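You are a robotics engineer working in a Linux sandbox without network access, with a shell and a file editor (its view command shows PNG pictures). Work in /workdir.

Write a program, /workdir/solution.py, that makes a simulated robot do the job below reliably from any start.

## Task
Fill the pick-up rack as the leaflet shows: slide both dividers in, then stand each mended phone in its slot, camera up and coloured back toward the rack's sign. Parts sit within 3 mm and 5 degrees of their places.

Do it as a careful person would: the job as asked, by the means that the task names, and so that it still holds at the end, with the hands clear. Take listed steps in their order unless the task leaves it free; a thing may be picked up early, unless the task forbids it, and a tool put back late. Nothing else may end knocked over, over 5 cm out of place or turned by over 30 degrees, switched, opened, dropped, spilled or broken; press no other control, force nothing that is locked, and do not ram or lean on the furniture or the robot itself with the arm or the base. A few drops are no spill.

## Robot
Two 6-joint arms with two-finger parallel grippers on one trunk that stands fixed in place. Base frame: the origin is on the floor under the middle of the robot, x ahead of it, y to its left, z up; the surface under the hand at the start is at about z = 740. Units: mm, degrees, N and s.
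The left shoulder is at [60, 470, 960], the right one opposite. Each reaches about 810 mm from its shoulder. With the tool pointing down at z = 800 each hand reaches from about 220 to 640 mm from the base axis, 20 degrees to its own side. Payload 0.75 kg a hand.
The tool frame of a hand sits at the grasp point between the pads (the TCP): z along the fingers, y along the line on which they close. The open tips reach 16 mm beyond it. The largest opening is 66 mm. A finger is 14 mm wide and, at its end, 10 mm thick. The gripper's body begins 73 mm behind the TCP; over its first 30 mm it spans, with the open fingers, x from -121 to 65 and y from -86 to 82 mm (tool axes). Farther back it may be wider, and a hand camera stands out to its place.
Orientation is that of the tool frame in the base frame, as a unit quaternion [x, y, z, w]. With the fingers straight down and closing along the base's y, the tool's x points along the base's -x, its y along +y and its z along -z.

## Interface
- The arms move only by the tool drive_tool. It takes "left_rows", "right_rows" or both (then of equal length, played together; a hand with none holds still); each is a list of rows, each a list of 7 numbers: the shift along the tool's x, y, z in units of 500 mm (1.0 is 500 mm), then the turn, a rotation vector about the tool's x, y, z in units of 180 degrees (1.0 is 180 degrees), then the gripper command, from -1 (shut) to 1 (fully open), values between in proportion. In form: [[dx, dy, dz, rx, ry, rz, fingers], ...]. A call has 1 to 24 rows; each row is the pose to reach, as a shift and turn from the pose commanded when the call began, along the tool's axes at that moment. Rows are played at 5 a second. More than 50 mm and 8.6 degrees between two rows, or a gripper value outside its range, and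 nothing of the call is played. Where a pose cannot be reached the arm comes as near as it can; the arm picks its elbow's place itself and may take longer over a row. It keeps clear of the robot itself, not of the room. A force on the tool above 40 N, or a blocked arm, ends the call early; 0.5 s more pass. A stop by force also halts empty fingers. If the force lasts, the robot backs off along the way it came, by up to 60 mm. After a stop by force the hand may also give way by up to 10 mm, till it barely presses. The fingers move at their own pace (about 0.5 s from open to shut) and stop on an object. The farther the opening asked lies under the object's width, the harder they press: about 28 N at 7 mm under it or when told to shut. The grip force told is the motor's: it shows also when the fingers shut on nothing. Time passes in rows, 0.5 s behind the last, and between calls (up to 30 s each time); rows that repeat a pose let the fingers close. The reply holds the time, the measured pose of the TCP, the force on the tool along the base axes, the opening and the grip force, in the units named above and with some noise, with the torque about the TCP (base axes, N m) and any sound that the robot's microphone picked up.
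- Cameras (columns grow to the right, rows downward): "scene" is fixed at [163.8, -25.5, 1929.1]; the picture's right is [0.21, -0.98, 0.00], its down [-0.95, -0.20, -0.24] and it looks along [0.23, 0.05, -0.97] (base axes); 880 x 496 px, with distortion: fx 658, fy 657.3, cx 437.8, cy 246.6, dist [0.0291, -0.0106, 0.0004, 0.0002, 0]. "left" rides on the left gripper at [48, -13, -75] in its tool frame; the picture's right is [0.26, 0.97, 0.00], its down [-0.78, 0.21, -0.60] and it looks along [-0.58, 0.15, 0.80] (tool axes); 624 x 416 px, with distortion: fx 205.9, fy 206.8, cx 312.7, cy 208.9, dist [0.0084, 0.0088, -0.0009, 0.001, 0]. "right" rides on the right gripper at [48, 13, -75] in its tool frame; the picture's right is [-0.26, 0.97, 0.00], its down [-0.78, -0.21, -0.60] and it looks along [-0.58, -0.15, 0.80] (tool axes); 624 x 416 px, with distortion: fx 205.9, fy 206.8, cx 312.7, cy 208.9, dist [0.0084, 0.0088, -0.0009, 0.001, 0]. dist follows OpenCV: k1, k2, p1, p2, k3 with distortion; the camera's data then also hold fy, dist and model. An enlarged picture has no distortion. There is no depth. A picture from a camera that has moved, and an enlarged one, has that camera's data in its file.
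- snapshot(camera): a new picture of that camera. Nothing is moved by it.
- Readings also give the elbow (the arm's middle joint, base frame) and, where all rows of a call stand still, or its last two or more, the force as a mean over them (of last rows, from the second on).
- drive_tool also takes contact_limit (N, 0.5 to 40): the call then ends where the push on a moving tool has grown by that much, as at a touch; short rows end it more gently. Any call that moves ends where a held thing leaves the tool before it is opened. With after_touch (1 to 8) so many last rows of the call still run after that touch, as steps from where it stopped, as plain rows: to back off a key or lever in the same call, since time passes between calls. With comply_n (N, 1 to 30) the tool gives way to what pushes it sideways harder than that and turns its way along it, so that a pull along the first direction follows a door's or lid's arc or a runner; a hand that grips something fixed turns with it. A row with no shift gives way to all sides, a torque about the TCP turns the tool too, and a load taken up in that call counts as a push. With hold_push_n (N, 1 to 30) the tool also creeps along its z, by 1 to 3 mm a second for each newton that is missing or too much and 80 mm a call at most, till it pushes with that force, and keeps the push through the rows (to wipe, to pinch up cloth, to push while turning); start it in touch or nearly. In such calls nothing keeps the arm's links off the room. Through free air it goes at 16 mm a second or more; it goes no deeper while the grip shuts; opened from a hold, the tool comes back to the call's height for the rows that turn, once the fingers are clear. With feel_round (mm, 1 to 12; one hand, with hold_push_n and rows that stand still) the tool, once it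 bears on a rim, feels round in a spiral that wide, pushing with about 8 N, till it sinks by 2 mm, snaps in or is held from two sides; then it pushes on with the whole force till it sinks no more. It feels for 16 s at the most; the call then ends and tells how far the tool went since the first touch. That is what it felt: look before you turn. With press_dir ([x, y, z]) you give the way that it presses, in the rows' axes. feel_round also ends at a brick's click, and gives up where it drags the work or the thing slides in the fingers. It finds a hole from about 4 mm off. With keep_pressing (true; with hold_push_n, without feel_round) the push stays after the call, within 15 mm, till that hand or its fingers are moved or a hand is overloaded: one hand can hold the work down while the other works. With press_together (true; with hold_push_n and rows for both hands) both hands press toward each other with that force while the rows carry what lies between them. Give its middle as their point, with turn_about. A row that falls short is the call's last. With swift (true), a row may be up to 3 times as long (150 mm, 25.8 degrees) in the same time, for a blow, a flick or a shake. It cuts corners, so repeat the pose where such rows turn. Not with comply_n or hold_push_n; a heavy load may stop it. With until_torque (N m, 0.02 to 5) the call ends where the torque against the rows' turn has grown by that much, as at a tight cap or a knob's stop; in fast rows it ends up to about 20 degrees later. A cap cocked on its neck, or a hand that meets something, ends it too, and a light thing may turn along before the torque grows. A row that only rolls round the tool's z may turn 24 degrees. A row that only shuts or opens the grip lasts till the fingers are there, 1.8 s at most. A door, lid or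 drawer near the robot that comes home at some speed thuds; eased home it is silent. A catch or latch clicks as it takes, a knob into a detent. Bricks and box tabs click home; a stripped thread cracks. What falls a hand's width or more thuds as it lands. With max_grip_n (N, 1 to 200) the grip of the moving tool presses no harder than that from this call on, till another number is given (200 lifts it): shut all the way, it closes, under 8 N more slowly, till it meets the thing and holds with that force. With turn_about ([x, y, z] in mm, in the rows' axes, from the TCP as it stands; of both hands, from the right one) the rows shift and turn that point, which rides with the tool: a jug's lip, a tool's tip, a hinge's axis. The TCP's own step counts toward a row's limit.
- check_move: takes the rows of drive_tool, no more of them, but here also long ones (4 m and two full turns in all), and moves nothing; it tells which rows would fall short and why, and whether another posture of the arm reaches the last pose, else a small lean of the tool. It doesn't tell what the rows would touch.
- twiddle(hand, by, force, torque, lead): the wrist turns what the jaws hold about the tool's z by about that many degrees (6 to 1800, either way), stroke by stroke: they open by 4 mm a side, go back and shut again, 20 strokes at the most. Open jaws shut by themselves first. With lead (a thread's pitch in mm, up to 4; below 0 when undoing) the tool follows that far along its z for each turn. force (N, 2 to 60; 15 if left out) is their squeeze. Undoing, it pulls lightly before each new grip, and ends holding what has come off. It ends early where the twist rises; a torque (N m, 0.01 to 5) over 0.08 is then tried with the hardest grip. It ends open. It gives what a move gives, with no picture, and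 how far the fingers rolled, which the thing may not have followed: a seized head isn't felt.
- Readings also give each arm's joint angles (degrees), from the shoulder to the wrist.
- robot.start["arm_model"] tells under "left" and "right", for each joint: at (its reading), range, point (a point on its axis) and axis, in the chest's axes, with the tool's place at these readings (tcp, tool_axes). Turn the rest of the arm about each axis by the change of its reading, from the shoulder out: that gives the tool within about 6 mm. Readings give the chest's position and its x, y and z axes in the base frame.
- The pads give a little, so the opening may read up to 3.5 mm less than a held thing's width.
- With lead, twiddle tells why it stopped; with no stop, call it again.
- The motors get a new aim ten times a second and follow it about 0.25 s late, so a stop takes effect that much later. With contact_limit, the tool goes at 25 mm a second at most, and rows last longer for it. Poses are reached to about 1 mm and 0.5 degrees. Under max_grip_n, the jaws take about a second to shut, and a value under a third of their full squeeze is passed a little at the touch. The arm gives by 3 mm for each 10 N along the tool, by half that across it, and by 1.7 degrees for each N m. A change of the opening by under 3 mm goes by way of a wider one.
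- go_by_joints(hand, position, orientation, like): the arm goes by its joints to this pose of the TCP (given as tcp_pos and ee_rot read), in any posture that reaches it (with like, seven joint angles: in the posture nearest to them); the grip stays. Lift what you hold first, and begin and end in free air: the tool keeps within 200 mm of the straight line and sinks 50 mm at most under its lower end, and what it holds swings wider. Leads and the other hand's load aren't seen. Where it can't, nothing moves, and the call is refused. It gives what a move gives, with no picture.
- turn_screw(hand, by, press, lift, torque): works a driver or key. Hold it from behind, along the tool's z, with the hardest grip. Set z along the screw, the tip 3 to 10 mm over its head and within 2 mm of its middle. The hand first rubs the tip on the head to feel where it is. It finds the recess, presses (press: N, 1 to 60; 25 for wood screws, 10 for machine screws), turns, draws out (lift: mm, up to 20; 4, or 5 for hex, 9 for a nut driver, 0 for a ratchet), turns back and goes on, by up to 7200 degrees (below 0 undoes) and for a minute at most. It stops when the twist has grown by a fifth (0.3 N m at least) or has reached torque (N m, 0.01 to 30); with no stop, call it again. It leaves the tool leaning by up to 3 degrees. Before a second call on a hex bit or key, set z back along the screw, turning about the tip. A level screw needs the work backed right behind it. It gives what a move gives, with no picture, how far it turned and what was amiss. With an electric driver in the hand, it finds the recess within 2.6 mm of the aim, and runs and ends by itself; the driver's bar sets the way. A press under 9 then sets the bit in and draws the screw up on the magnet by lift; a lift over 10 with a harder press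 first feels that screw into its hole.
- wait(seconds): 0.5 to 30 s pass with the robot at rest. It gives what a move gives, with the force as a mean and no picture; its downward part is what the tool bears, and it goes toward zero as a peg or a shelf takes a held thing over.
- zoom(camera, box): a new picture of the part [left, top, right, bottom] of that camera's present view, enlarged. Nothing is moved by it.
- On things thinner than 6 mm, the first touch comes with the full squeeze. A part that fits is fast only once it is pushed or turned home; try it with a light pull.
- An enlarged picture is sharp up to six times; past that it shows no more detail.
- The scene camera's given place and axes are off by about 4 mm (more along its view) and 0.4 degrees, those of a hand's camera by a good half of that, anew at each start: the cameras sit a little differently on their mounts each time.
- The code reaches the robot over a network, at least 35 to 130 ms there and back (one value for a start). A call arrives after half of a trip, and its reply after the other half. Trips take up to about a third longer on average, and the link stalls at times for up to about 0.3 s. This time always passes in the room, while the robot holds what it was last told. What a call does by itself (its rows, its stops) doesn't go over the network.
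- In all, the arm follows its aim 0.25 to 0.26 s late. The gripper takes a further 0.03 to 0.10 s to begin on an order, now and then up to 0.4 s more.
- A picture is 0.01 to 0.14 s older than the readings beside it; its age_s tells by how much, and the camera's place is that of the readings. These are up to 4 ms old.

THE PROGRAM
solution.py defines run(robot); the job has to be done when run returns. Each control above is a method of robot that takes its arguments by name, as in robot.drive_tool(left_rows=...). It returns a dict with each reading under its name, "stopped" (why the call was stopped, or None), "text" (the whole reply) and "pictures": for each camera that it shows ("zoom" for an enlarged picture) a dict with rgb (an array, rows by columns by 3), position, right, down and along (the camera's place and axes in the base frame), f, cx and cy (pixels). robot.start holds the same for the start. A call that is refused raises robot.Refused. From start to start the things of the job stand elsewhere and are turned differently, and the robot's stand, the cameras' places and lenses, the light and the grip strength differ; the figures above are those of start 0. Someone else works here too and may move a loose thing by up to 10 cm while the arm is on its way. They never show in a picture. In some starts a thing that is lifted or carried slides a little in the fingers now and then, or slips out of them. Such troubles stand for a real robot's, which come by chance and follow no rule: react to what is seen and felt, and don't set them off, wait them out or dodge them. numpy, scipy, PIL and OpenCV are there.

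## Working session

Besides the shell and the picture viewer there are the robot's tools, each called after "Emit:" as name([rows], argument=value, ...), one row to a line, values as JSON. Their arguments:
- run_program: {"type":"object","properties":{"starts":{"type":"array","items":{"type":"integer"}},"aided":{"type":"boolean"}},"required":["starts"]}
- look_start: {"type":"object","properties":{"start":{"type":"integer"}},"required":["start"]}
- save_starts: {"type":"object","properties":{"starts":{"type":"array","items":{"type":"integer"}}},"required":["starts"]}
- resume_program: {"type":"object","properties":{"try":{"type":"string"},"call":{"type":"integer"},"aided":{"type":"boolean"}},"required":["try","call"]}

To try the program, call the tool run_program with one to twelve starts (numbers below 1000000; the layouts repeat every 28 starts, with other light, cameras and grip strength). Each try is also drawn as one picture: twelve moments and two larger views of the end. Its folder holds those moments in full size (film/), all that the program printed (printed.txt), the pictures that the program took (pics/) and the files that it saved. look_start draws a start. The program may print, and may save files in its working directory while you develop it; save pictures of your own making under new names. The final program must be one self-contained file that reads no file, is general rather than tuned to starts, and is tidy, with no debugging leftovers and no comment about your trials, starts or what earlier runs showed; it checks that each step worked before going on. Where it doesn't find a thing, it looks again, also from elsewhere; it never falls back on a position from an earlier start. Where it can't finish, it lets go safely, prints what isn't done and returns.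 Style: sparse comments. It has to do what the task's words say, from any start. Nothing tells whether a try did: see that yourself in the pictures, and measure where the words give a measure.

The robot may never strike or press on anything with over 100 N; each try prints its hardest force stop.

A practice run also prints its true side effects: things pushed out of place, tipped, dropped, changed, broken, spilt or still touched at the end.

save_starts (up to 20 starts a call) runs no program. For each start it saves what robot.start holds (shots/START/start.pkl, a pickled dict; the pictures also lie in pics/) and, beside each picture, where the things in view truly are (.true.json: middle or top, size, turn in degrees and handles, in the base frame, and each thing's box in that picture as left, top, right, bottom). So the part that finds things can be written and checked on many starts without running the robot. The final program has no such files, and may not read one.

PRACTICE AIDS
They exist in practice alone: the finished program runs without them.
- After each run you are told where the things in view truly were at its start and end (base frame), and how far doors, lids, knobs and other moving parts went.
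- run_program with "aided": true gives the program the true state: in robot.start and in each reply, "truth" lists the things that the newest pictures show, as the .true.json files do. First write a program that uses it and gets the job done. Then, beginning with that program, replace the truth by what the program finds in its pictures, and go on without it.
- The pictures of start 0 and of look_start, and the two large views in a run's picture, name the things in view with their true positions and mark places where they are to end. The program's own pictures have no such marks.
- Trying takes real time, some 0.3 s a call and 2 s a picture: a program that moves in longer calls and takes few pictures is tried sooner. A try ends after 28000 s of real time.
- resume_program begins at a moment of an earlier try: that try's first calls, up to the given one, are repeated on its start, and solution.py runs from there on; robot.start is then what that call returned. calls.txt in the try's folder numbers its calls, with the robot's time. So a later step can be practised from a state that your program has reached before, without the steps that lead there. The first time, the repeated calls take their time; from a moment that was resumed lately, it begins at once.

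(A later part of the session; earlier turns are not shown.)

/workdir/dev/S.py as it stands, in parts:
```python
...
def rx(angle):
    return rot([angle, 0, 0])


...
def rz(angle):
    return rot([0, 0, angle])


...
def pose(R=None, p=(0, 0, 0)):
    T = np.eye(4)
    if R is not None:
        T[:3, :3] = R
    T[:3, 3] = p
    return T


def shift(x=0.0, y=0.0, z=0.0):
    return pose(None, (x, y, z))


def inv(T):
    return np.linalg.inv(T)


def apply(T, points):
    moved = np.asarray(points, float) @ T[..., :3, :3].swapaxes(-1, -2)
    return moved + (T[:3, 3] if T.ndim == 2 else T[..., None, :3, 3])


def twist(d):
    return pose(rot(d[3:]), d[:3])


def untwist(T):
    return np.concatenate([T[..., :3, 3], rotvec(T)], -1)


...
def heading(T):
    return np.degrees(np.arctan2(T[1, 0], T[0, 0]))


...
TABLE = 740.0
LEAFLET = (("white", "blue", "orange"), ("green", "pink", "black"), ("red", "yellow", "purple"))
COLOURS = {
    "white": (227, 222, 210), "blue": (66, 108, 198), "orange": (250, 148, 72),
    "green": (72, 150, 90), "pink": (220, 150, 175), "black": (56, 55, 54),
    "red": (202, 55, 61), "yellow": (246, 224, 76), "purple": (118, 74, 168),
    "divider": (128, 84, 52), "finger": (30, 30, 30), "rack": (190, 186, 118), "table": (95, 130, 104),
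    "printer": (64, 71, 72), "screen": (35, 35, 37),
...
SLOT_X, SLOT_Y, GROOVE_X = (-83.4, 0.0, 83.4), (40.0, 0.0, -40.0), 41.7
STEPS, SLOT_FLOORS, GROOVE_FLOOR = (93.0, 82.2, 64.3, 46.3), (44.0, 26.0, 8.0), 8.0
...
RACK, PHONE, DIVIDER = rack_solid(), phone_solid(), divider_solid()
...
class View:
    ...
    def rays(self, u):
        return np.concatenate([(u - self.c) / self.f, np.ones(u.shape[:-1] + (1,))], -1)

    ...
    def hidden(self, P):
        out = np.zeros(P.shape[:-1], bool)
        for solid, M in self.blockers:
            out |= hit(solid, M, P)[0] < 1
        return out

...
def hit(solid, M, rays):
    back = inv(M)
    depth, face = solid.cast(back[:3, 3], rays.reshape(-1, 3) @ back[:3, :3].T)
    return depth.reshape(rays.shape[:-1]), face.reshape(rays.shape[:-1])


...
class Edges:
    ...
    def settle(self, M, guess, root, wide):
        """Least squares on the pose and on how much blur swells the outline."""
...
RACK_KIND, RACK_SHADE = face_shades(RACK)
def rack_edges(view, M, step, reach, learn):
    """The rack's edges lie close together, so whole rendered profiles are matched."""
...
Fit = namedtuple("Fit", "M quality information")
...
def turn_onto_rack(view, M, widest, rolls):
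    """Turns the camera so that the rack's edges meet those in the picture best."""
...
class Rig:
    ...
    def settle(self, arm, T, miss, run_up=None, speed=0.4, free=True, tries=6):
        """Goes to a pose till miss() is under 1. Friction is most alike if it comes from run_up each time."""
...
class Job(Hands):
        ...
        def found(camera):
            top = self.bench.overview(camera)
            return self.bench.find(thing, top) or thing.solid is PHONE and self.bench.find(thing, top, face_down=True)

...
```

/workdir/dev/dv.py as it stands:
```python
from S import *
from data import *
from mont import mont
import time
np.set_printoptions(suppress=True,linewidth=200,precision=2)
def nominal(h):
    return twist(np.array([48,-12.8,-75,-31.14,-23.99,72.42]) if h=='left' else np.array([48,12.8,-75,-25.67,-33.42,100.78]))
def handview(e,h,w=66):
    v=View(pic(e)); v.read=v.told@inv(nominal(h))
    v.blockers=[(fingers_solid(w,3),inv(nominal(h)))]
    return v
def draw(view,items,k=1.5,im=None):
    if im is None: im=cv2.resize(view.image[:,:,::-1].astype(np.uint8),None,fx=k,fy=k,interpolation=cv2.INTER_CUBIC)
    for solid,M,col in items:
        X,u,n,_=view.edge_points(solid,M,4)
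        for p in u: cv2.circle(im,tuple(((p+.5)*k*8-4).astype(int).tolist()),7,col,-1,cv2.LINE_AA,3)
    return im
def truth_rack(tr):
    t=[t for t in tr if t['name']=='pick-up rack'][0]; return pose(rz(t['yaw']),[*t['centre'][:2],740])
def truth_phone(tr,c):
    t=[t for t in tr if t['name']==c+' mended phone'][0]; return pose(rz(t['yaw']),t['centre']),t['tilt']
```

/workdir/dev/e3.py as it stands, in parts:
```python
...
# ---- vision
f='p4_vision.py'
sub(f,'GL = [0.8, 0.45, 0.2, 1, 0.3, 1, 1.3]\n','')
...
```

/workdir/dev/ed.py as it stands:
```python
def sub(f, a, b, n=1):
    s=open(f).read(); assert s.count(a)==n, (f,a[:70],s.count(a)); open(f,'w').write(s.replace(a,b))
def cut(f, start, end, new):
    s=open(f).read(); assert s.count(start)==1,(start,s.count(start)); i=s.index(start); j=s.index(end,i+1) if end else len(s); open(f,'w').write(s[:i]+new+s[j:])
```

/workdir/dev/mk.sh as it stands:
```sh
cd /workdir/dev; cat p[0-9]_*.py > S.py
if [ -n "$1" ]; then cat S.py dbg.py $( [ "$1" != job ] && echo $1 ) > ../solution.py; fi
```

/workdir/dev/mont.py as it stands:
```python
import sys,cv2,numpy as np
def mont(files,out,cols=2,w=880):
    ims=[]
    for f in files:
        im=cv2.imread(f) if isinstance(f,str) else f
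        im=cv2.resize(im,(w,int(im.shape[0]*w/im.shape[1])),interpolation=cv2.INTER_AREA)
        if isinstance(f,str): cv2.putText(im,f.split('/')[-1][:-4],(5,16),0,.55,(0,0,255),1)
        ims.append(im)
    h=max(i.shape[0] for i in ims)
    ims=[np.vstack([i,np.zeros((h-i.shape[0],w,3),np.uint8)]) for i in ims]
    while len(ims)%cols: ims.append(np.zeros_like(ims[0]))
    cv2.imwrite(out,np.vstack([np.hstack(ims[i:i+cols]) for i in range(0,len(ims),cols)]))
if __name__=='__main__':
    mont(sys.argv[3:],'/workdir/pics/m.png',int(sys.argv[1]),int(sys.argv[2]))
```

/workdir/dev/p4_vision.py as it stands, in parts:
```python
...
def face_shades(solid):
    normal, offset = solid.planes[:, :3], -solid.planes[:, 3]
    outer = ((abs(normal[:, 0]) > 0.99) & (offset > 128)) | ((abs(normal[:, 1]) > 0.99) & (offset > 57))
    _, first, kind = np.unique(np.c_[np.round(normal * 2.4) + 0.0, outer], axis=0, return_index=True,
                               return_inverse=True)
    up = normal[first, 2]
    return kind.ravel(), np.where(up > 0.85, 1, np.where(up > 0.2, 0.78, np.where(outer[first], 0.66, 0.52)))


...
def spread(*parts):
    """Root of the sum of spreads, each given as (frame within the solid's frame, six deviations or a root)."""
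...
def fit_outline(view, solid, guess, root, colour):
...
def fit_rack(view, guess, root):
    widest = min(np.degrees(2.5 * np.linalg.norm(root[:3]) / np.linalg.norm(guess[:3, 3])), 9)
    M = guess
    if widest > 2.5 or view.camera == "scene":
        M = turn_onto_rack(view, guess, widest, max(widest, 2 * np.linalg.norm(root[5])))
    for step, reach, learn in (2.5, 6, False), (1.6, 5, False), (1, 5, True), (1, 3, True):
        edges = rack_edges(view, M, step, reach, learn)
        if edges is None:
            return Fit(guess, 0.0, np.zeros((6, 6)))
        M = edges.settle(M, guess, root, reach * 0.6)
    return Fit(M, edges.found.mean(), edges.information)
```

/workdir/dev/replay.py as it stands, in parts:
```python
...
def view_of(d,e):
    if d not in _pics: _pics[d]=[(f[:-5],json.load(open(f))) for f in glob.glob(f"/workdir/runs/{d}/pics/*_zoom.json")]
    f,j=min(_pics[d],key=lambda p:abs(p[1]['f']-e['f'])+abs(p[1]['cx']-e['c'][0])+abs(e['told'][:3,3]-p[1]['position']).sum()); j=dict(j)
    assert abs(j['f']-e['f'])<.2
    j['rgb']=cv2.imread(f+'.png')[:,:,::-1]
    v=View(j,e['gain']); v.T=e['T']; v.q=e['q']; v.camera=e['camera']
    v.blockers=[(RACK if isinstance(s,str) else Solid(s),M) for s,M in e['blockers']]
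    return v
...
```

```bash
cd /workdir/dev; python3 - <<'E'
from ed import *
sub('replay.py',"""+abs(e['told'][:3,3]-p[1]['position']).sum()); j=dict(j)""","""+abs(e['told'][:3,3]-p[1]['position']).sum()+1e-4*abs(int(p[0].split('/')[-1].split('_')[0])-e['call'])); j=dict(j)""")
E
cat > t54.py <<'E'
from replay import *
import S,sys,multiprocessing as mp
cases=pickle.load(open('rackcases.pkl','rb'))[::2]
BASE=S.RACK_SHADE.copy()
BRIGHT=np.where(BASE==.78,1.1,BASE)
def fr(view,guess,root,plan,shade=BASE):
    S.RACK_SHADE=shade
    M=guess
    for step,reach,learn in plan:
        edges=rack_edges(view,M,step,reach,learn)
        if edges is None: return Fit(guess,0,0)
        M=edges.settle(M,guess,root,reach*.6)
    return Fit(M,edges.found.mean(),edges.information)
A=((2.5,6,False),(1.6,5,False),(1,5,True),(1,3,True)); B=((2.5,6,False),(1.6,5,True),(1,5,True),(1,3,True)); C=((2.5,6,True),(1.6,5,True),(1,5,True),(1,3,True))
def one(e):
    v=view_of(e['d'],e); g,root=e['args'][:2]
    T=v.T@g; mid=apply(T,[0,0,50]); L=inv(v.T)@pose(rz(heading(T)),[*mid[:2],TABLE])
    out=[]
    for G,plan,sh in (g,A,BASE),(g,B,BASE),(L,A,BASE),(L,B,BASE),(L,C,BASE),(L,B,BRIGHT):
        widest = min(np.degrees(2.5 * np.linalg.norm(root[:3]) / np.linalg.norm(G[:3, 3])), 9)
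        G2=turn_onto_rack(v,G,widest,max(widest, 2 * np.linalg.norm(root[5]))) if widest>2.5 or v.camera=='scene' else G
        f=fr(v,G2,root,plan,sh); out.append([f.quality,*untwist(shift(z=-50)@inv(e['true'])@v.T@f.M@shift(z=50))])
    return out
if __name__=='__main__':
    R=np.array(mp.Pool(2).map(one,cases,8)); pickle.dump(R,open('r54.pkl','wb'))
E
time OMP_NUM_THREADS=1 python3 t54.py; cat > t55.py <<'E'
import pickle,numpy as np
np.set_printoptions(suppress=True,linewidth=200,precision=2)
cases=pickle.load(open('rackcases.pkl','rb'))[::2]; R=pickle.load(open('r54.pkl','rb'))
R=np.concatenate([R,R[np.arange(len(R)),R[:,:,0].argmax(1)][:,None]],1)
for key in sorted({(e['d'],e['camera']) for e in cases}):
    k=[i for i,e in enumerate(cases) if (e['d'],e['camera'])==key]
    if len(k)<5: continue
    t=np.hypot(R[k,:,4],R[k,:,5]); print(key,len(k),'q',R[k,:,0].mean(0),'tilt>2',(t>2).sum(0),'mean tilt',t.mean(0))
E
python3 t55.py
```

```text
('017_start1', 'right') 90 q [0.63 0.63 0.63 0.63 0.63 0.63 0.66] tilt>2 [13 12  7  5  5  5  7] mean tilt [1.04 0.96 0.72 0.67 0.66 0.58 0.73]
('017_start1', 'scene') 15 q [0.77 0.77 0.77 0.77 0.77 0.77 0.77] tilt>2 [0 0 0 0 0 0 0] mean tilt [0.16 0.16 0.17 0.16 0.16 0.17 0.16]
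('017_start10', 'right') 40 q [0.66 0.65 0.66 0.66 0.67 0.67 0.7 ] tilt>2 [1 2 1 0 1 0 0] mean tilt [0.67 0.75 0.54 0.57 0.52 0.48 0.61]
('017_start10', 'scene') 7 q [0.65 0.66 0.65 0.65 0.55 0.65 0.66] tilt>2 [0 0 0 0 3 0 0] mean tilt [0.13 0.13 0.14 0.14 1.05 0.13 0.14]
('017_start5', 'right') 40 q [0.69 0.69 0.7  0.69 0.69 0.71 0.72] tilt>2 [3 3 0 0 0 0 0] mean tilt [0.64 0.62 0.43 0.43 0.41 0.43 0.41]
('017_start5', 'scene') 5 q [0.59 0.67 0.61 0.67 0.67 0.67 0.67] tilt>2 [2 0 2 0 0 0 0] mean tilt [1.18 0.2  1.14 0.16 0.14 0.16 0.18]
('017_start9', 'right') 26 q [0.71 0.71 0.72 0.72 0.72 0.72 0.73] tilt>2 [1 1 0 0 0 0 1] mean tilt [0.68 0.7  0.43 0.46 0.46 0.41 0.49]
real	3m1.701s
user	5m10.928s
sys	0m26.808s
```

```bash
cd /workdir/dev; cat > t56.py <<'E'
from replay import *
cases=pickle.load(open('rackcases.pkl','rb'))[::2]; R=pickle.load(open('r54.pkl','rb'))
names='-xi -xo -xc -yi -yo -yc slope down top +yi +yo +yc +xi +xo +xc'.split(); print(names)
for key in sorted({e['d'] for e in cases}):
    rows=[]
    for e,r in zip(cases,R):
        if e['d']!=key or r[5,0]<.66: continue
        v=view_of(e['d'],e); M=inv(v.T)@e['true']@shift(z=50)@twist(r[5,1:])@shift(z=-50)
        u=np.indices(v.size[::-1]).transpose(1,2,0)[::1,::1,::-1].astype(float)
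        depth,face=hit(RACK,M,v.rays(u)); kind=np.where(face<0,-1,RACK_KIND[face]); kind[v.hidden(v.rays(u)*np.minimum(depth,2000)[...,None])]=-1
        g=v.image[...,0]; row=[]
        for k in range(15):
            m=cv2.erode(np.uint8(kind==k),np.ones((3,3)))>0
            row.append(np.median(g[m]) if m.sum()>30 else np.nan)
        rows.append(np.array(row)/row[8])
        if len(rows)>=14: break
    if rows: print(key,len(rows),'\n',np.nanmedian(rows,0),'\n',np.nanstd(rows,0))
k=[i for i,e in enumerate(cases) if np.hypot(*R[i,5,4:6])>1.6]; print([(cases[i]['d'],cases[i]['n'],R[i,5].round(1).tolist()) for i in k])
E
python3 t56.py 2>/dev/null
```

```text
['-xi', '-xo', '-xc', '-yi', '-yo', '-yc', 'slope', 'down', 'top', '+yi', '+yo', '+yc', '+xi', '+xo', '+xc']
017_start0 5 
 [0.5   nan 0.85  nan  nan 1.   1.    nan 1.   0.51 0.64 0.89 0.61  nan 0.86] 
 [0.01  nan 0.14  nan  nan 0.   0.    nan 0.   0.04 0.07 0.1  0.15  nan 0.04]
017_start1 14 
 [0.37 0.53 0.66 0.47 0.6  0.92 1.07  nan 1.   0.43  nan 0.65 0.39 0.55 0.54] 
 [0.03 0.   0.01 0.04 0.03 0.03 0.07  nan 0.   0.03  nan 0.03 0.06 0.   0.15]
017_start10 14 
 [0.41 0.57 0.71 0.51 0.71 0.97 1.    nan 1.   0.49 0.71 0.68 0.48 0.7  0.79] 
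 [0.04 0.   0.04 0.05 0.02 0.23 0.02  nan 0.   0.04 0.02 0.07 0.06 0.   0.07]
017_start2 3 
 [0.44  nan 0.64 0.44 0.63 0.88 1.    nan 1.   0.63 0.83 0.84 0.54  nan  nan] 
 [0.07  nan 0.02 0.01 0.   0.01 0.01  nan 0.   0.01 0.   0.1  0.02  nan  nan]
017_start5 14 
 [0.44 0.57 0.57 0.45 0.77 0.96 1.2   nan 1.   0.42 0.68 0.58 0.37 0.61 0.5 ] 
 [0.04 0.05 0.06 0.04 0.05 0.1  0.09  nan 0.   0.04 0.   0.06 0.04 0.   0.14]
017_start9 14 
 [0.42 0.5  0.54 0.49 0.68 0.96 1.07  nan 1.   0.51 0.65 0.71 0.51  nan 0.46] 
 [0.05 0.01 0.08 0.04 0.07 0.18 0.09  nan 0.   0.04 0.02 0.05 0.05  nan 0.16]
[('017_start1', 753, [0.3, -7.7, -10.5, -0.5, -2.5, 2.2, -1.0]), ('017_start1', 757, [0.3, -7.7, -10.6, -1.0, -2.4, 2.0, -0.7]), ('017_start1', 761, [0.3, 0.6, -11.1, 0.1, -2.4, -0.4, -0.3]), ('017_start1', 765, [0.3, 0.5, -10.7, 1.4, -2.7, 0.0, -0.4]), ('017_start1', 769, [0.3, -0.8, -10.7, -1.2, -2.1, 1.0, -0.2]), ('017_start10', 499, [0.5, -1.5, 0.6, -1.0, -0.7, 1.8, 0.5]), ('017_start2', 25, [0.7, -8.2, -5.8, 0.4, -1.2, 2.1, -1.5])]
```

```bash
cd /workdir/dev; python3 - <<'E'
from ed import *
sub('p4_vision.py',"for step, reach, learn in (2.5, 6, False), (1.6, 5, False), (1, 5, True), (1, 3, True):\n        edges = rack_edges(view, M, step, reach, learn)","for step, reach in (2.5, 6), (1.6, 5), (1, 5), (1, 3):\n        edges = rack_edges(view, M, step, reach, step < 2)")
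sub('p4_vision.py',"np.where(up > 0.2, 0.78, np.where(outer[first], 0.66, 0.52)))","np.where(up > 0.2, 0.88, np.where(outer[first], 0.66, 0.48)))")
E
sh mk.sh; cat > t57.py <<'E'
from replay import *
import sys
cases=[e for e in pickle.load(open('rackcases.pkl','rb')) if e['camera']=='scene']
def truth_at(d,call):
    tr={}
    for e in pickle.load(open(f'/workdir/runs/{d}/log.pkl','rb')):
        if 'reply' in e and e['call']<=call:
            for t in e['reply'].get('truth') or []: tr[t['name']]=t
    return tr
places={c:pose(rx(90),(x,y,f+62.5)) for row,y,f in zip(LEAFLET,SLOT_Y,SLOT_FLOORS) for c,x in zip(row,SLOT_X)}
ims=[];E=[];prev=None
for e in cases:
    tr=truth_at(e['d'],e['call']); Rt=truth_rack(list(tr.values()))
    seated={c:apply(inv(Rt),tr[c+' mended phone']['centre'])-P[:3,3] for c,P in places.items() if c+' mended phone' in tr}
    seated={c:d for c,d in seated.items() if np.linalg.norm(d)<15}
    key=str(seated)
    if len(seated)<3 or key==prev: continue
    prev=key
    v=view_of(e['d'],e); base=[b for b in v.blockers if len(b[0].pieces)>3]
    g=e['fit'][0]; T=v.T@g; mid=apply(T,[0,0,50]); L=inv(v.T)@pose(rz(heading(T)),[*mid[:2],TABLE])
    f=fit_rack(v,L,np.diag([2,2,1,.3,.3,1.])); print(e['d'],e['n'],v.f,'rack q %.2f'%f.quality)
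    items=[(RACK,f.M,(255,0,0))]; out=''
    for c,d in seated.items():
        v.blockers=base+[(RACK,f.M)]+[(PHONE,f.M@places[k]) for k in seated if k!=c]+[(DIVIDER,f.M@shift(x,0,8)) for x in(-GROOVE_X,GROOVE_X)]
        p=fit_outline(v,PHONE,f.M@places[c],spread((shift(y=-62.5),[3.5,.4,1,2.2,.5,.25])),COLOURS[c])
        s=inv(f.M)@p.M; est=s[:3,3]-places[c][:3,3]; lean=np.degrees(np.arcsin(s[2,2]))
        out+=' | %s %.2f (%.1f,%.1f) %.0f/%d'%(c[:3],p.quality,*(est-d)[:2],90-lean,tr[c+' mended phone']['tilt']); E.append(est-d); items.append((PHONE,p.M,(0,0,255)))
    print('   ',out); v.blockers=[]
    if not any(k==e['d'] for k,_ in ims) or len(seated)==9 and len(ims)<6: ims.append((e['d'],draw(v,items[1:],1)))
E=np.array(E); print(E.mean(0),E.std(0),abs(E).max(0))
mont([im for _,im in ims[:4]],'/workdir/pics/m.png',2,880)
E
python3 t57.py
```

```text
017_start1 230 2289.0 rack q 0.72
     | whi 0.82 (0.8,0.7) 90/90 | blu 0.84 (0.2,-0.2) 90/90 | ora 0.77 (0.6,-1.0) 90/90 | bla 0.69 (-0.0,-0.4) 90/90
017_start1 504 2272.5 rack q 0.77
     | whi 0.78 (0.8,0.5) 91/90 | blu 0.81 (0.1,-0.4) 90/90 | ora 0.76 (0.5,-0.8) 90/90 | gre 0.75 (0.9,1.2) 87/86 | pin 0.79 (0.0,-0.8) 90/90 | bla 0.67 (-0.1,-0.5) 90/90 | red 0.85 (0.3,0.8) 90/90 | yel 0.82 (0.1,0.0) 90/90 | pur 0.81 (0.6,-0.3) 90/90
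017_start1 524 2256.3 rack q 0.77
     | whi 0.80 (0.8,0.5) 91/90 | blu 0.83 (0.3,-0.2) 90/90 | ora 0.76 (0.5,-0.8) 90/90 | gre 0.75 (0.8,1.2) 87/86 | pin 0.80 (0.0,-0.8) 90/90 | bla 0.66 (-0.2,-0.6) 90/90 | red 0.85 (0.1,0.8) 90/90 | yel 0.84 (0.1,0.1) 90/90 | pur 0.82 (0.6,-0.3) 90/90
017_start1 597 2304.5 rack q 0.76
     | whi 0.82 (0.4,0.2) 90/90 | blu 0.82 (-0.0,0.7) 90/90 | ora 0.74 (-0.4,-0.4) 90/90 | gre 0.80 (0.1,0.9) 90/90 | pin 0.52 (-4.6,-3.3) 93/90 | bla 0.66 (0.2,0.3) 90/90 | red 0.83 (0.2,0.6) 90/90 | yel 0.81 (0.6,0.8) 90/90 | pur 0.82 (0.2,1.0) 90/90
017_start1 613 2257.6 rack q 0.78
     | whi 0.78 (0.3,1.7) 86/85 | blu 0.83 (-0.1,0.7) 90/90 | ora 0.73 (-0.4,-0.4) 90/90 | gre 0.65 (5.0,-0.7) 95/97 | pin 0.77 (-0.4,0.5) 90/90 | bla 0.68 (0.3,0.3) 90/90 | red 0.85 (0.2,0.6) 90/90 | yel 0.84 (0.6,0.9) 90/90 | pur 0.81 (0.2,1.0) 90/90
017_start1 633 2272.5 rack q 0.77
     | whi 0.77 (0.3,1.6) 86/85 | blu 0.83 (-0.0,0.7) 90/90 | ora 0.74 (-0.4,-0.5) 90/90 | gre 0.83 (-0.6,-0.3) 96/97 | pin 0.77 (0.0,0.8) 90/90 | bla 0.66 (0.3,0.3) 90/90 | red 0.85 (0.2,0.6) 90/90 | yel 0.82 (0.5,0.8) 90/90 | pur 0.81 (0.1,0.9) 90/90
017_start1 639 2257.6 rack q 0.76
     | whi 0.77 (1.7,2.1) 86/85 | blu 0.83 (0.9,0.2) 90/90 | ora 0.72 (-0.3,-0.7) 90/90 | gre 0.82 (-0.0,0.6) 96/97 | pin 0.77 (0.1,0.8) 90/90 | bla 0.60 (1.3,1.0) 86/86 | red 0.85 (0.6,1.5) 90/90 | yel 0.82 (0.6,0.8) 90/90 | pur 0.82 (-0.8,-1.1) 96/97
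017_start1 643 2226.9 rack q 0.76
     | whi 0.81 (0.4,0.9) 91/90 | blu 0.82 (0.6,-0.0) 90/90 | ora 0.71 (0.8,0.1) 90/90 | gre 0.82 (0.4,-0.1) 96/97 | pin 0.78 (-0.2,-0.1) 90/90 | bla 0.59 (1.3,1.1) 86/86 | red 0.83 (0.9,0.4) 90/90 | yel 0.82 (0.9,0.7) 90/90 | pur 0.81 (-0.1,0.3) 90/90
017_start1 647 2153.2 rack q 0.78
     | whi 0.81 (0.3,0.9) 91/90 | blu 0.82 (0.5,-0.0) 90/90 | ora 0.70 (0.7,0.0) 90/90 | gre 0.79 (-0.1,-0.7) 95/96 | pin 0.77 (-0.2,-0.0) 90/90 | bla 0.57 (1.1,1.0) 86/86 | red 0.83 (0.9,0.5) 90/90 | yel 0.83 (0.9,0.8) 90/90 | pur 0.81 (-0.1,0.4) 90/90
017_start1 651 2181.8 rack q 0.76
     | whi 0.83 (0.3,0.8) 91/90 | blu 0.82 (0.5,-0.1) 90/90 | ora 0.71 (0.7,0.0) 90/90 | gre 0.75 (-0.3,-0.5) 89/90 | pin 0.77 (-0.2,-0.1) 90/90 | bla 0.60 (1.1,0.9) 86/86 | red 0.83 (0.9,0.4) 90/90 | yel 0.83 (0.8,0.7) 90/90 | pur 0.78 (-0.2,0.3) 90/90
017_start1 657 2181.8 rack q 0.75
     | whi 0.78 (0.2,-0.5) 90/90 | blu 0.80 (-0.3,-1.0) 90/90 | ora 0.77 (-1.0,0.2) 90/90 | gre 0.79 (-0.4,0.3) 87/86 | pin 0.52 (-3.0,-3.0) 90/86 | bla 0.66 (-0.2,0.2) 90/90 | red 0.83 (0.6,-0.4) 90/90 | yel 0.80 (-0.4,-0.6) 90/90 | pur 0.81 (0.1,-0.3) 90/90
017_start1 751 2256.3 rack q 0.77
     | whi 0.79 (0.5,0.5) 90/90 | blu 0.84 (-0.4,-0.6) 90/90 | ora 0.76 (-0.9,-0.8) 90/90 | gre 0.79 (-0.8,-0.2) 90/90 | pin 0.77 (-0.5,-0.7) 90/90 | bla 0.68 (-0.6,-0.0) 90/90 | red 0.84 (-0.3,0.1) 90/90 | yel 0.81 (-0.6,0.0) 90/90 | pur 0.81 (-1.0,-0.4) 90/90
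017_start5 264 1867.1 rack q 0.66
     | whi 0.88 (-0.6,0.8) 91/90 | blu 0.80 (-0.2,0.2) 90/90 | ora 0.79 (-0.5,-0.9) 89/90 | gre 0.86 (-0.3,0.5) 90/90 | pin 0.87 (-0.5,0.1) 90/90 | bla 0.80 (0.1,0.4) 90/90
017_start5 279 1867.1 rack q 0.66
     | whi 0.84 (0.6,1.1) 86/85 | blu 0.79 (0.5,0.1) 90/90 | ora 0.80 (0.6,-0.4) 90/90 | gre 0.83 (0.0,0.0) 89/90 | pin 0.86 (0.7,0.4) 90/90 | bla 0.77 (0.3,-0.3) 90/90
017_start5 292 1829.3 rack q 0.66
     | whi 0.84 (0.6,1.5) 86/85 | blu 0.83 (1.0,0.6) 90/90 | ora 0.81 (0.6,-0.1) 90/90 | gre 0.82 (0.6,0.7) 89/90 | pin 0.86 (0.7,0.3) 90/90 | bla 0.77 (0.2,0.7) 90/90
017_start5 446 1817.7 rack q 0.37
     | whi 0.82 (-0.3,4.7) 87/90 | blu 0.70 (-0.7,4.1) 87/90 | ora 0.66 (-0.9,3.0) 86/90 | gre 0.75 (0.2,3.6) 86/90 | pin 0.69 (-2.0,3.9) 87/90 | bla 0.62 (-2.9,3.6) 87/90 | red 0.81 (-0.7,4.2) 86/90 | yel 0.77 (-1.0,4.6) 87/90 | pur 0.68 (-1.9,3.4) 87/90
017_start10 184 2689.0 rack q 0.61
     | whi 0.79 (-0.1,0.6) 90/90 | blu 0.84 (0.1,1.1) 90/90 | ora 0.81 (-0.2,0.9) 90/90 | bla 0.81 (-1.0,1.0) 89/90
017_start10 436 2673.2 rack q 0.63
     | whi 0.84 (-0.1,0.6) 90/90 | blu 0.84 (0.1,1.2) 90/90 | ora 0.81 (-1.7,0.9) 90/90 | gre 0.82 (0.0,1.6) 90/90 | bla 0.79 (-1.0,1.3) 89/90 | red 0.84 (-0.4,0.3) 90/90 | yel 0.67 (1.3,5.5) 87/90 | pur 0.80 (-0.9,1.0) 90/90
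017_start10 466 2673.2 rack q 0.68
     | whi 0.84 (-0.1,0.4) 90/90 | blu 0.85 (0.2,0.9) 90/90 | ora 0.81 (-0.2,0.1) 90/90 | gre 0.85 (0.0,1.4) 90/90 | bla 0.79 (-1.0,1.2) 90/90 | red 0.85 (-0.4,0.1) 90/90 | yel 0.63 (4.9,5.4) 87/90 | pur 0.78 (-1.2,0.9) 90/90
017_start10 519 2674.4 rack q 0.59
     | whi 0.84 (-0.2,0.4) 90/90 | ora 0.82 (0.2,1.3) 90/90 | gre 0.85 (0.5,0.8) 90/90 | pin 0.88 (0.0,0.8) 90/90 | bla 0.83 (-0.1,1.2) 89/90 | red 0.86 (0.5,0.6) 90/90 | yel 0.68 (2.8,5.5) 87/90 | pur 0.80 (-0.3,1.4) 90/90
017_start9 154 1790.8 rack q 0.74
     | whi 0.87 (0.1,-1.2) 92/90 | blu 0.88 (-0.1,-1.0) 91/90 | ora 0.84 (0.5,-1.1) 92/90
017_start9 250 1790.8 rack q 0.76
     | whi 0.87 (0.1,-1.4) 92/90 | blu 0.88 (-0.2,-1.1) 91/90 | ora 0.82 (0.5,-1.3) 92/90 | gre 0.82 (0.5,-1.2) 92/90 | pin 0.78 (0.6,-1.8) 91/90 | bla 0.70 (-0.5,-1.0) 91/90
[0.1  0.5  0.38] [0.96 1.34 0.32] [5.02 5.51 0.56]
```

View /workdir/pics/m.png

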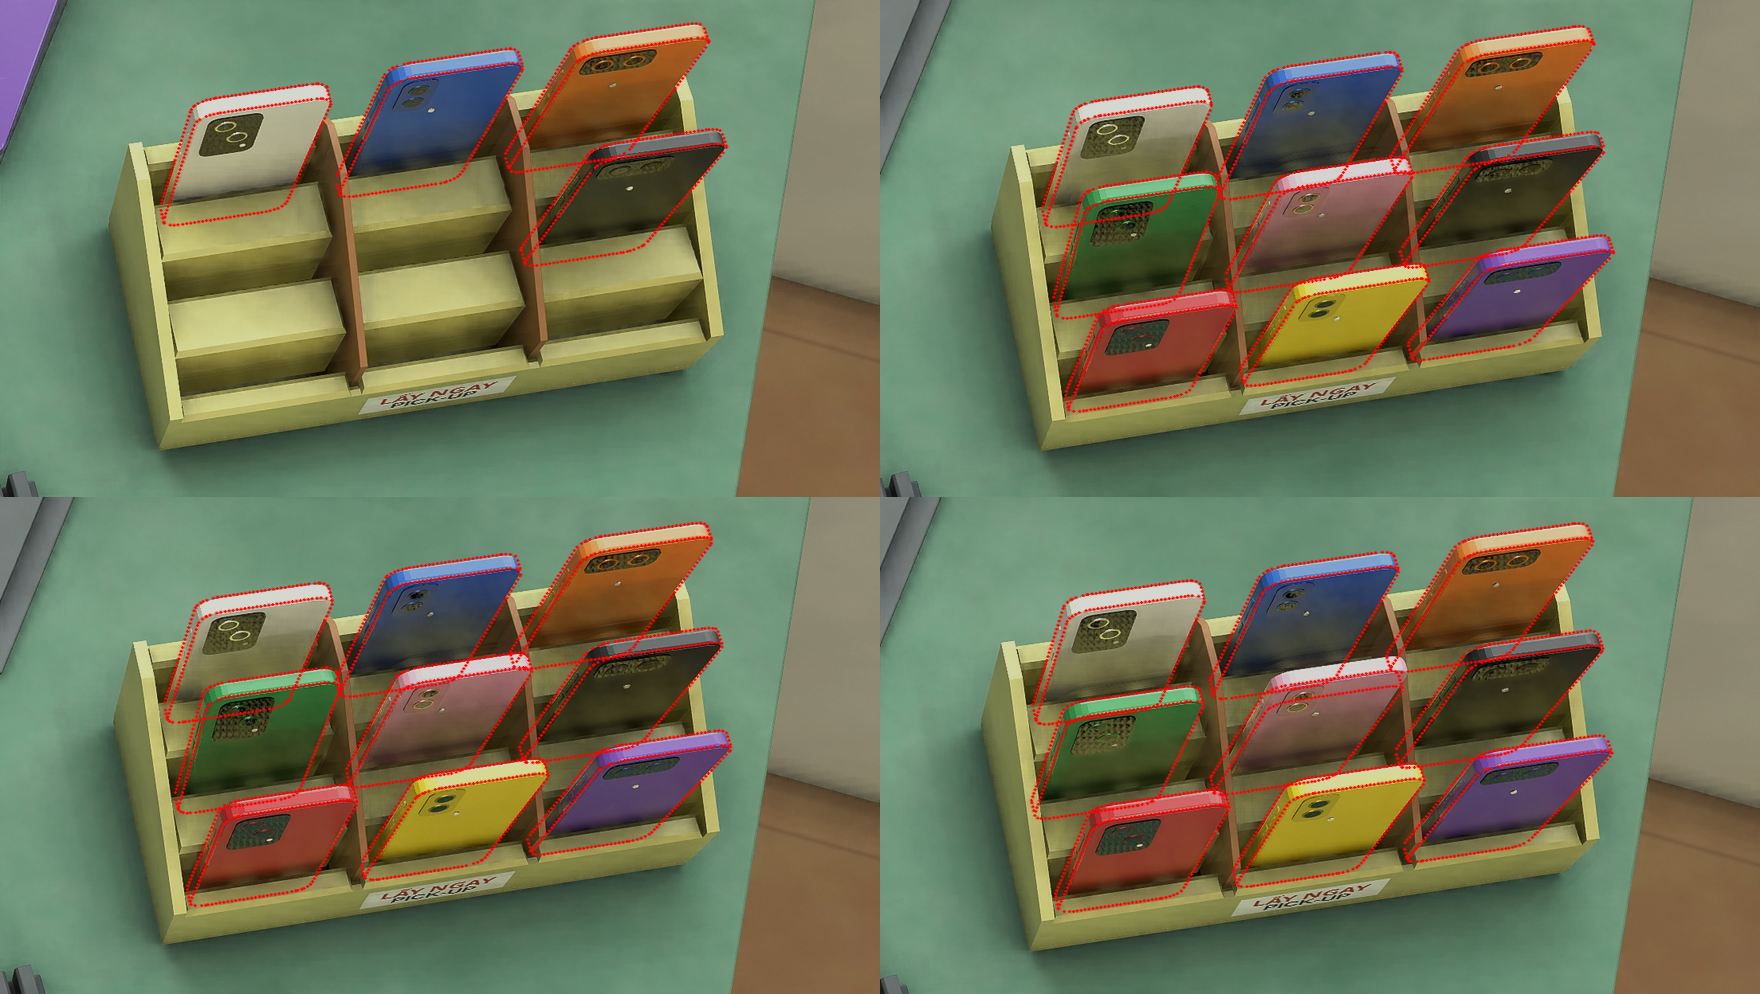

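```bash
cd /workdir/runs; for s in 10 5 9 1; do echo == $s; grep -n "get round\|did not get" 017_start$s/dbg.txt | head -3 | tr '\n' ' '; echo; done; n=$(grep -n "get round the pink" 017_start10/dbg.txt | head -1 | cut -d: -f1); sed -n "$((n-16)),$((n+1))p" 017_start10/dbg.txt | sed -e 's/  */ /g' | cut -c1-190;  n=$(grep -n "get round the black" 017_start9/dbg.txt | head -1 | cut -d: -f1); sed -n "$((n-14)),$((n+1))p" 017_start9/dbg.txt | sed -e 's/  */ /g' | cut -c1-190; n=$(grep -n "did not get" 017_start9/dbg.txt | head -1 | cut -d: -f1); sed -n "$((n-12)),$((n+1))p" 017_start9/dbg.txt | sed -e 's/  */ /g' | cut -c1-190
```

```text
== 10
430:Trying again: the fingers do not get round the pink phone. 457:Trying again: the fingers do not get round the pink phone. 481:Trying again: the fingers do not get round the pink phone. 
== 5
666:Trying again: the fingers do not get round the green phone. 
== 9
353:Trying again: the fingers do not get round the black phone. 598:Trying again: the fingers did not get the purple phone. 
== 1
1584:Trying again: the fingers do not get round the green phone. 1600:Trying again: the fingers do not get round the green phone. 1616:Trying again: the fingers do not get round the green phone. 
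 UNSEEN orange phone [-1.1 -3.9 -0.1] 4.1 mm 3.0 deg TRUE [ 1.2 -1.3 -0.5] tilt 90
 f181 c327 right black phone q 0.56 col 1.9 d [ 0.6 -0.1 0.5 0.2 0.2 0. ] err [-0.4 1.6 0.6] yaw 0.1 (tilt 90/90)
 CHECK black phone [ 0.5 0.5 -0.1] 0.7 mm 0.2 deg TRUE [ 1.2 -0.7 -0.5] tilt 90
 > pick 327 t 427.2 pink phone
 go c327-328 right at [ 290. -700. 1030.] q [-45. -6. 103. -1. 83. -4.] off [ 1.2 -0.5 5.6 -1. 0.9 0.1] w 17.8
 grip c328 left 66.0 w 66.2 0.0
 go c328-329 left at [334.7 303.1 833.3] q [-21. 12. 122. -22. 52. -11.] off [-0.1 -5.1 -5.7 0.4 -0.5 0.4] w 66.2
 f182 c330 left pink phone q 0.93 col 0.3 plain 0.98 end 3.31 d [-1.7 -0.1 -1.7 -0.5 6.3 -0.5] err [ 1.9 1.1 -1.3] yaw -0.2 (tilt 18/18)
 line c331 left off [ 3. -3.1 1. -0. 0.1 0.4] F [ 4.7 -2.4 6. ] w 66.2
 f183 c332 left pink phone q 0.93 col 0.2 plain 0.91 end 3.31 d [ 1.3 0.5 1.1 -0.3 -0.1 0. ] err [ 1.3 2.6 -0.7] yaw -0.2 (tilt 18/18)
 line c333 left off [ 0.5 -0.5 0.6 0.1 0.4 0.1] F [ 3. -0.9 6.3] w 66.2
 line c334 left off [-0.2 0.7 -3.4 -0. -0.3 -0.3] F [ 5.4 4.3 19. ] w 66.2
 line c335 left off [-0.9 0.1 -3.7 0.1 -0.4 -0.4] F [-12.7 10.4 20.6] w 66.2
 line c336 left off [-0.9 0.1 -3.7 0.1 -0.4 -0.5] F [-12.3 10.7 20.5] w 66.2
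 grip c336 left 66.0 w 66.2 0.1
 line c337 left off [-1.4 -1.1 -4.2 -0.2 -0.9 0.9] F [-3.4 0.3 -9.9] w 66.2
Trying again: the fingers do not get round the pink phone.
 > recover 337 t 440.8
 CHECK orange phone [ 0.2 0.3 -0.1] 0.4 mm 0.1 deg TRUE [ 0.2 -0.5 -0.5] tilt 90
 > pick 273 t 360.5 black phone
 go c273-274 right at [ 290. -700. 1030.] q [-46. -6. 102. 2. 84. 2.] off [-0.5 -0.2 2.1 -1. 0.4 -0. ] w 25.8
 grip c274 left 66.0 w 65.8 0.1
 go c274-275 left at [619.2 196. 826.8] q [-29. 47. 63. 12. 46. -28.] off [-5.2 2.5 -5.8 -0.2 -0.7 -0.4] w 65.8
 f152 c276 left black phone q 0.87 col 0.3 plain 0.90 end 1.11 d [ 2.9 -3.5 -6.1 1.6 -0.8 0.4] err [ 2.3 0.5 -3.4] yaw -0.6 (tilt 14/12)
 line c277 left off [-1. 0.4 -1.6 -0.1 -0.4 0.4] F [-19.7 11.7 3.6] w 65.8
 f153 c278 left black phone q 0.87 col 0.3 plain 0.77 end 1.59 d [-0.4 0.6 0.6 0.8 -0.7 0. ] err [ 1.6 0.3 -2.7] yaw -0.6 (tilt 13/12)
 line c279 left off [-1.2 0.4 -1.3 -0.1 0.1 0.1] F [-23.6 12.3 3.7] w 65.8
 line c280 left off [-0.8 -1.5 -2.7 -0. -0.1 -0. ] F [-23.9 12.6 8.8] w 65.8
 line c281 left off [-2.8 -2.1 -2.8 0.1 -0.4 -0. ] F [-23.8 12.1 6.7] w 65.8
 line c282 left off [-2. -2.1 -2.8 0.1 -0.2 0.3] F [-16.4 6.6 7.7] w 65.8
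 grip c282 left 66.0 w 65.8 0.0
 line c283 left off [-2.2 -2.3 -1.2 0.2 -0.5 0.1] F [ 19.4 -10.8 -7.3] w 65.8
Trying again: the fingers do not get round the black phone.
 > recover 283 t 378.6
 > pick 446 t 609.6 purple phone
 grip c447 right 66.0 w 65.6 0.0
 go c447-448 right at [ 619.1 -411.2 830.6] q [ 5. 52. 52. 3. 78. 107.] off [ 1.3 -0. 0.4 -0.1 0.2 0.4] w 65.6
 f248 c449 right purple phone q 0.93 col 0.4 plain 0.95 end 3.24 d [ -3.7 3. -10.3 0.7 0.4 -0.3] err [ 2. -0.4 -1.4] yaw 0.5 (tilt 0/0)
 line c450 right off [ 2.3 -0.8 0.5 0.3 0.3 -0.1] F [2.9 0.4 4.9] w 65.6
 f249 c451 right purple phone q 0.91 col 0.2 plain 0.90 end 2.68 d [-0.1 -0.5 0.3 0.2 0.1 0.1] err [ 2.2 0.1 -1.2] yaw 0.6 (tilt 0/0)
 line c452 right off [-0.5 0.4 -0.4 -0. -0.1 0. ] F [7.3 0.5 5.3] w 65.6
 line c453 right off [-0.8 0.5 -0.5 -0.1 -0.2 0.3] F [14.3 0.8 11.7] w 64.1
 STOPPED 454 stopped in row 1 (right hand): the force on the tool passed its limit at 40 N (the readings are from after the stop); the commanded pose is now the measured one
 grip c454 right 0 w 63.8 3.1
 grip c455 right 66.0 w 65.3 0.1
 line c456 right off [ 1.5 5.8 -9.5 -1.5 0.4 -0. ] F [12.6 1.6 -8. ] w 65.4
Trying again: the fingers did not get the purple phone.
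 > recover 456 t 623.0
```

```bash
cd /workdir/runs/017_start10; python3 ../../dev/mont.py 3 620 f182_c330.jpg f183_c332.jpg ../017_start9/f249_c451.jpg ../017_start9/f153_c278.jpg pics/004_zoom.png ../017_start9/pics/004_zoom.png; grep -A9 "> pick.*pink" dbg.txt | grep -B1 -A0 "F \[.* 2[0-9]\.\|HOLD" | sed -e 's/  */ /g' | cut -c1-150 | head -30; grep -c . dbg.txt
```

```text
 line c334 left off [-0.2 0.7 -3.4 -0. -0.3 -0.3] F [ 5.4 4.3 19. ] w 66.2
 line c335 left off [-0.9 0.1 -3.7 0.1 -0.4 -0.4] F [-12.7 10.4 20.6] w 66.2
--
 line c372 left off [ 0.8 -0.1 -1. 0.1 -0. 0.2] F [3.6 0. 5.7] w 66.2
 line c373 left off [-1.8 -1.4 -2.7 0.3 -0.1 -0. ] F [-15.6 12.7 22.5] w 66.2
 line c374 left off [-1.5 -0.7 -2.6 0.2 -0.4 -0.4] F [ 4.2 4.7 18.1] w 66.2
 line c375 left off [-1.8 -0.9 -2.4 0.1 -0.3 -0.4] F [-17.3 14.6 20.1] w 66.0
--
 line c428 left off [ 0.6 -0.4 0.1 -0.2 -0.2 0.1] F [4.3 0.3 5.7] w 65.8
 line c429 left off [-0.7 -0.7 -2.7 -0.1 -0.1 -0.4] F [-14.6 13.1 20.5] w 65.8
 line c430 left off [-0.7 -0.9 -2.7 -0. -0.1 -0.5] F [ 1.5 5.6 21.4] w 65.8
 line c431 left off [-0.7 -0.9 -2.7 -0. -0.1 -0.5] F [-0.2 4.9 20.2] w 65.7
--
 line c760 left off [-0.3 -0.2 -0.2 0.1 -0.3 -0.2] F [4.5 0.7 5.9] w 66.3
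 line c761 left off [ 1.5 0.5 -2.8 0. 0.1 -0.5] F [-14.9 12.9 21.4] w 66.3
 line c762 left off [ 1.4 0.3 -2.8 0.1 0.1 -0.6] F [-14.8 13.6 24. ] w 66.3
--
 line c774 left off [-0. -0.5 0.3 0.1 -0.2 -0.1] F [ 4.5 -0.1 5.2] w 66.3
 line c775 left off [ 0.3 -0.3 -5.9 0.2 -0.4 -0.1] F [ 7.6 5.8 20.7] w 66.3
 line c776 left off [ 0.3 -0.3 -5.9 0.2 -0.4 -0.1] F [ 8.3 5.2 20.7] w 66.2
 line c777 left off [ 0.3 -0.3 -5.9 0.2 -0.4 -0.1] F [ 8.4 5.2 20.6] w 66.2
--
 line c802 left off [-0.8 -1.2 0.2 0. -0.2 0.1] F [4.3 0.3 5.9] w 66.3
 line c803 left off [ 0.6 -0.8 -2.2 0.1 0.2 -0.5] F [-11.3 11.5 21.6] w 66.3
 line c804 left off [ 0.6 -0.8 -2.2 0.1 0.2 -0.5] F [-11.2 11.8 21.9] w 66.3
 line c805 left off [ 0.6 -0.8 -2.2 0.1 0.2 -0.5] F [-10.5 11.2 21.6] w 66.3
1342
```

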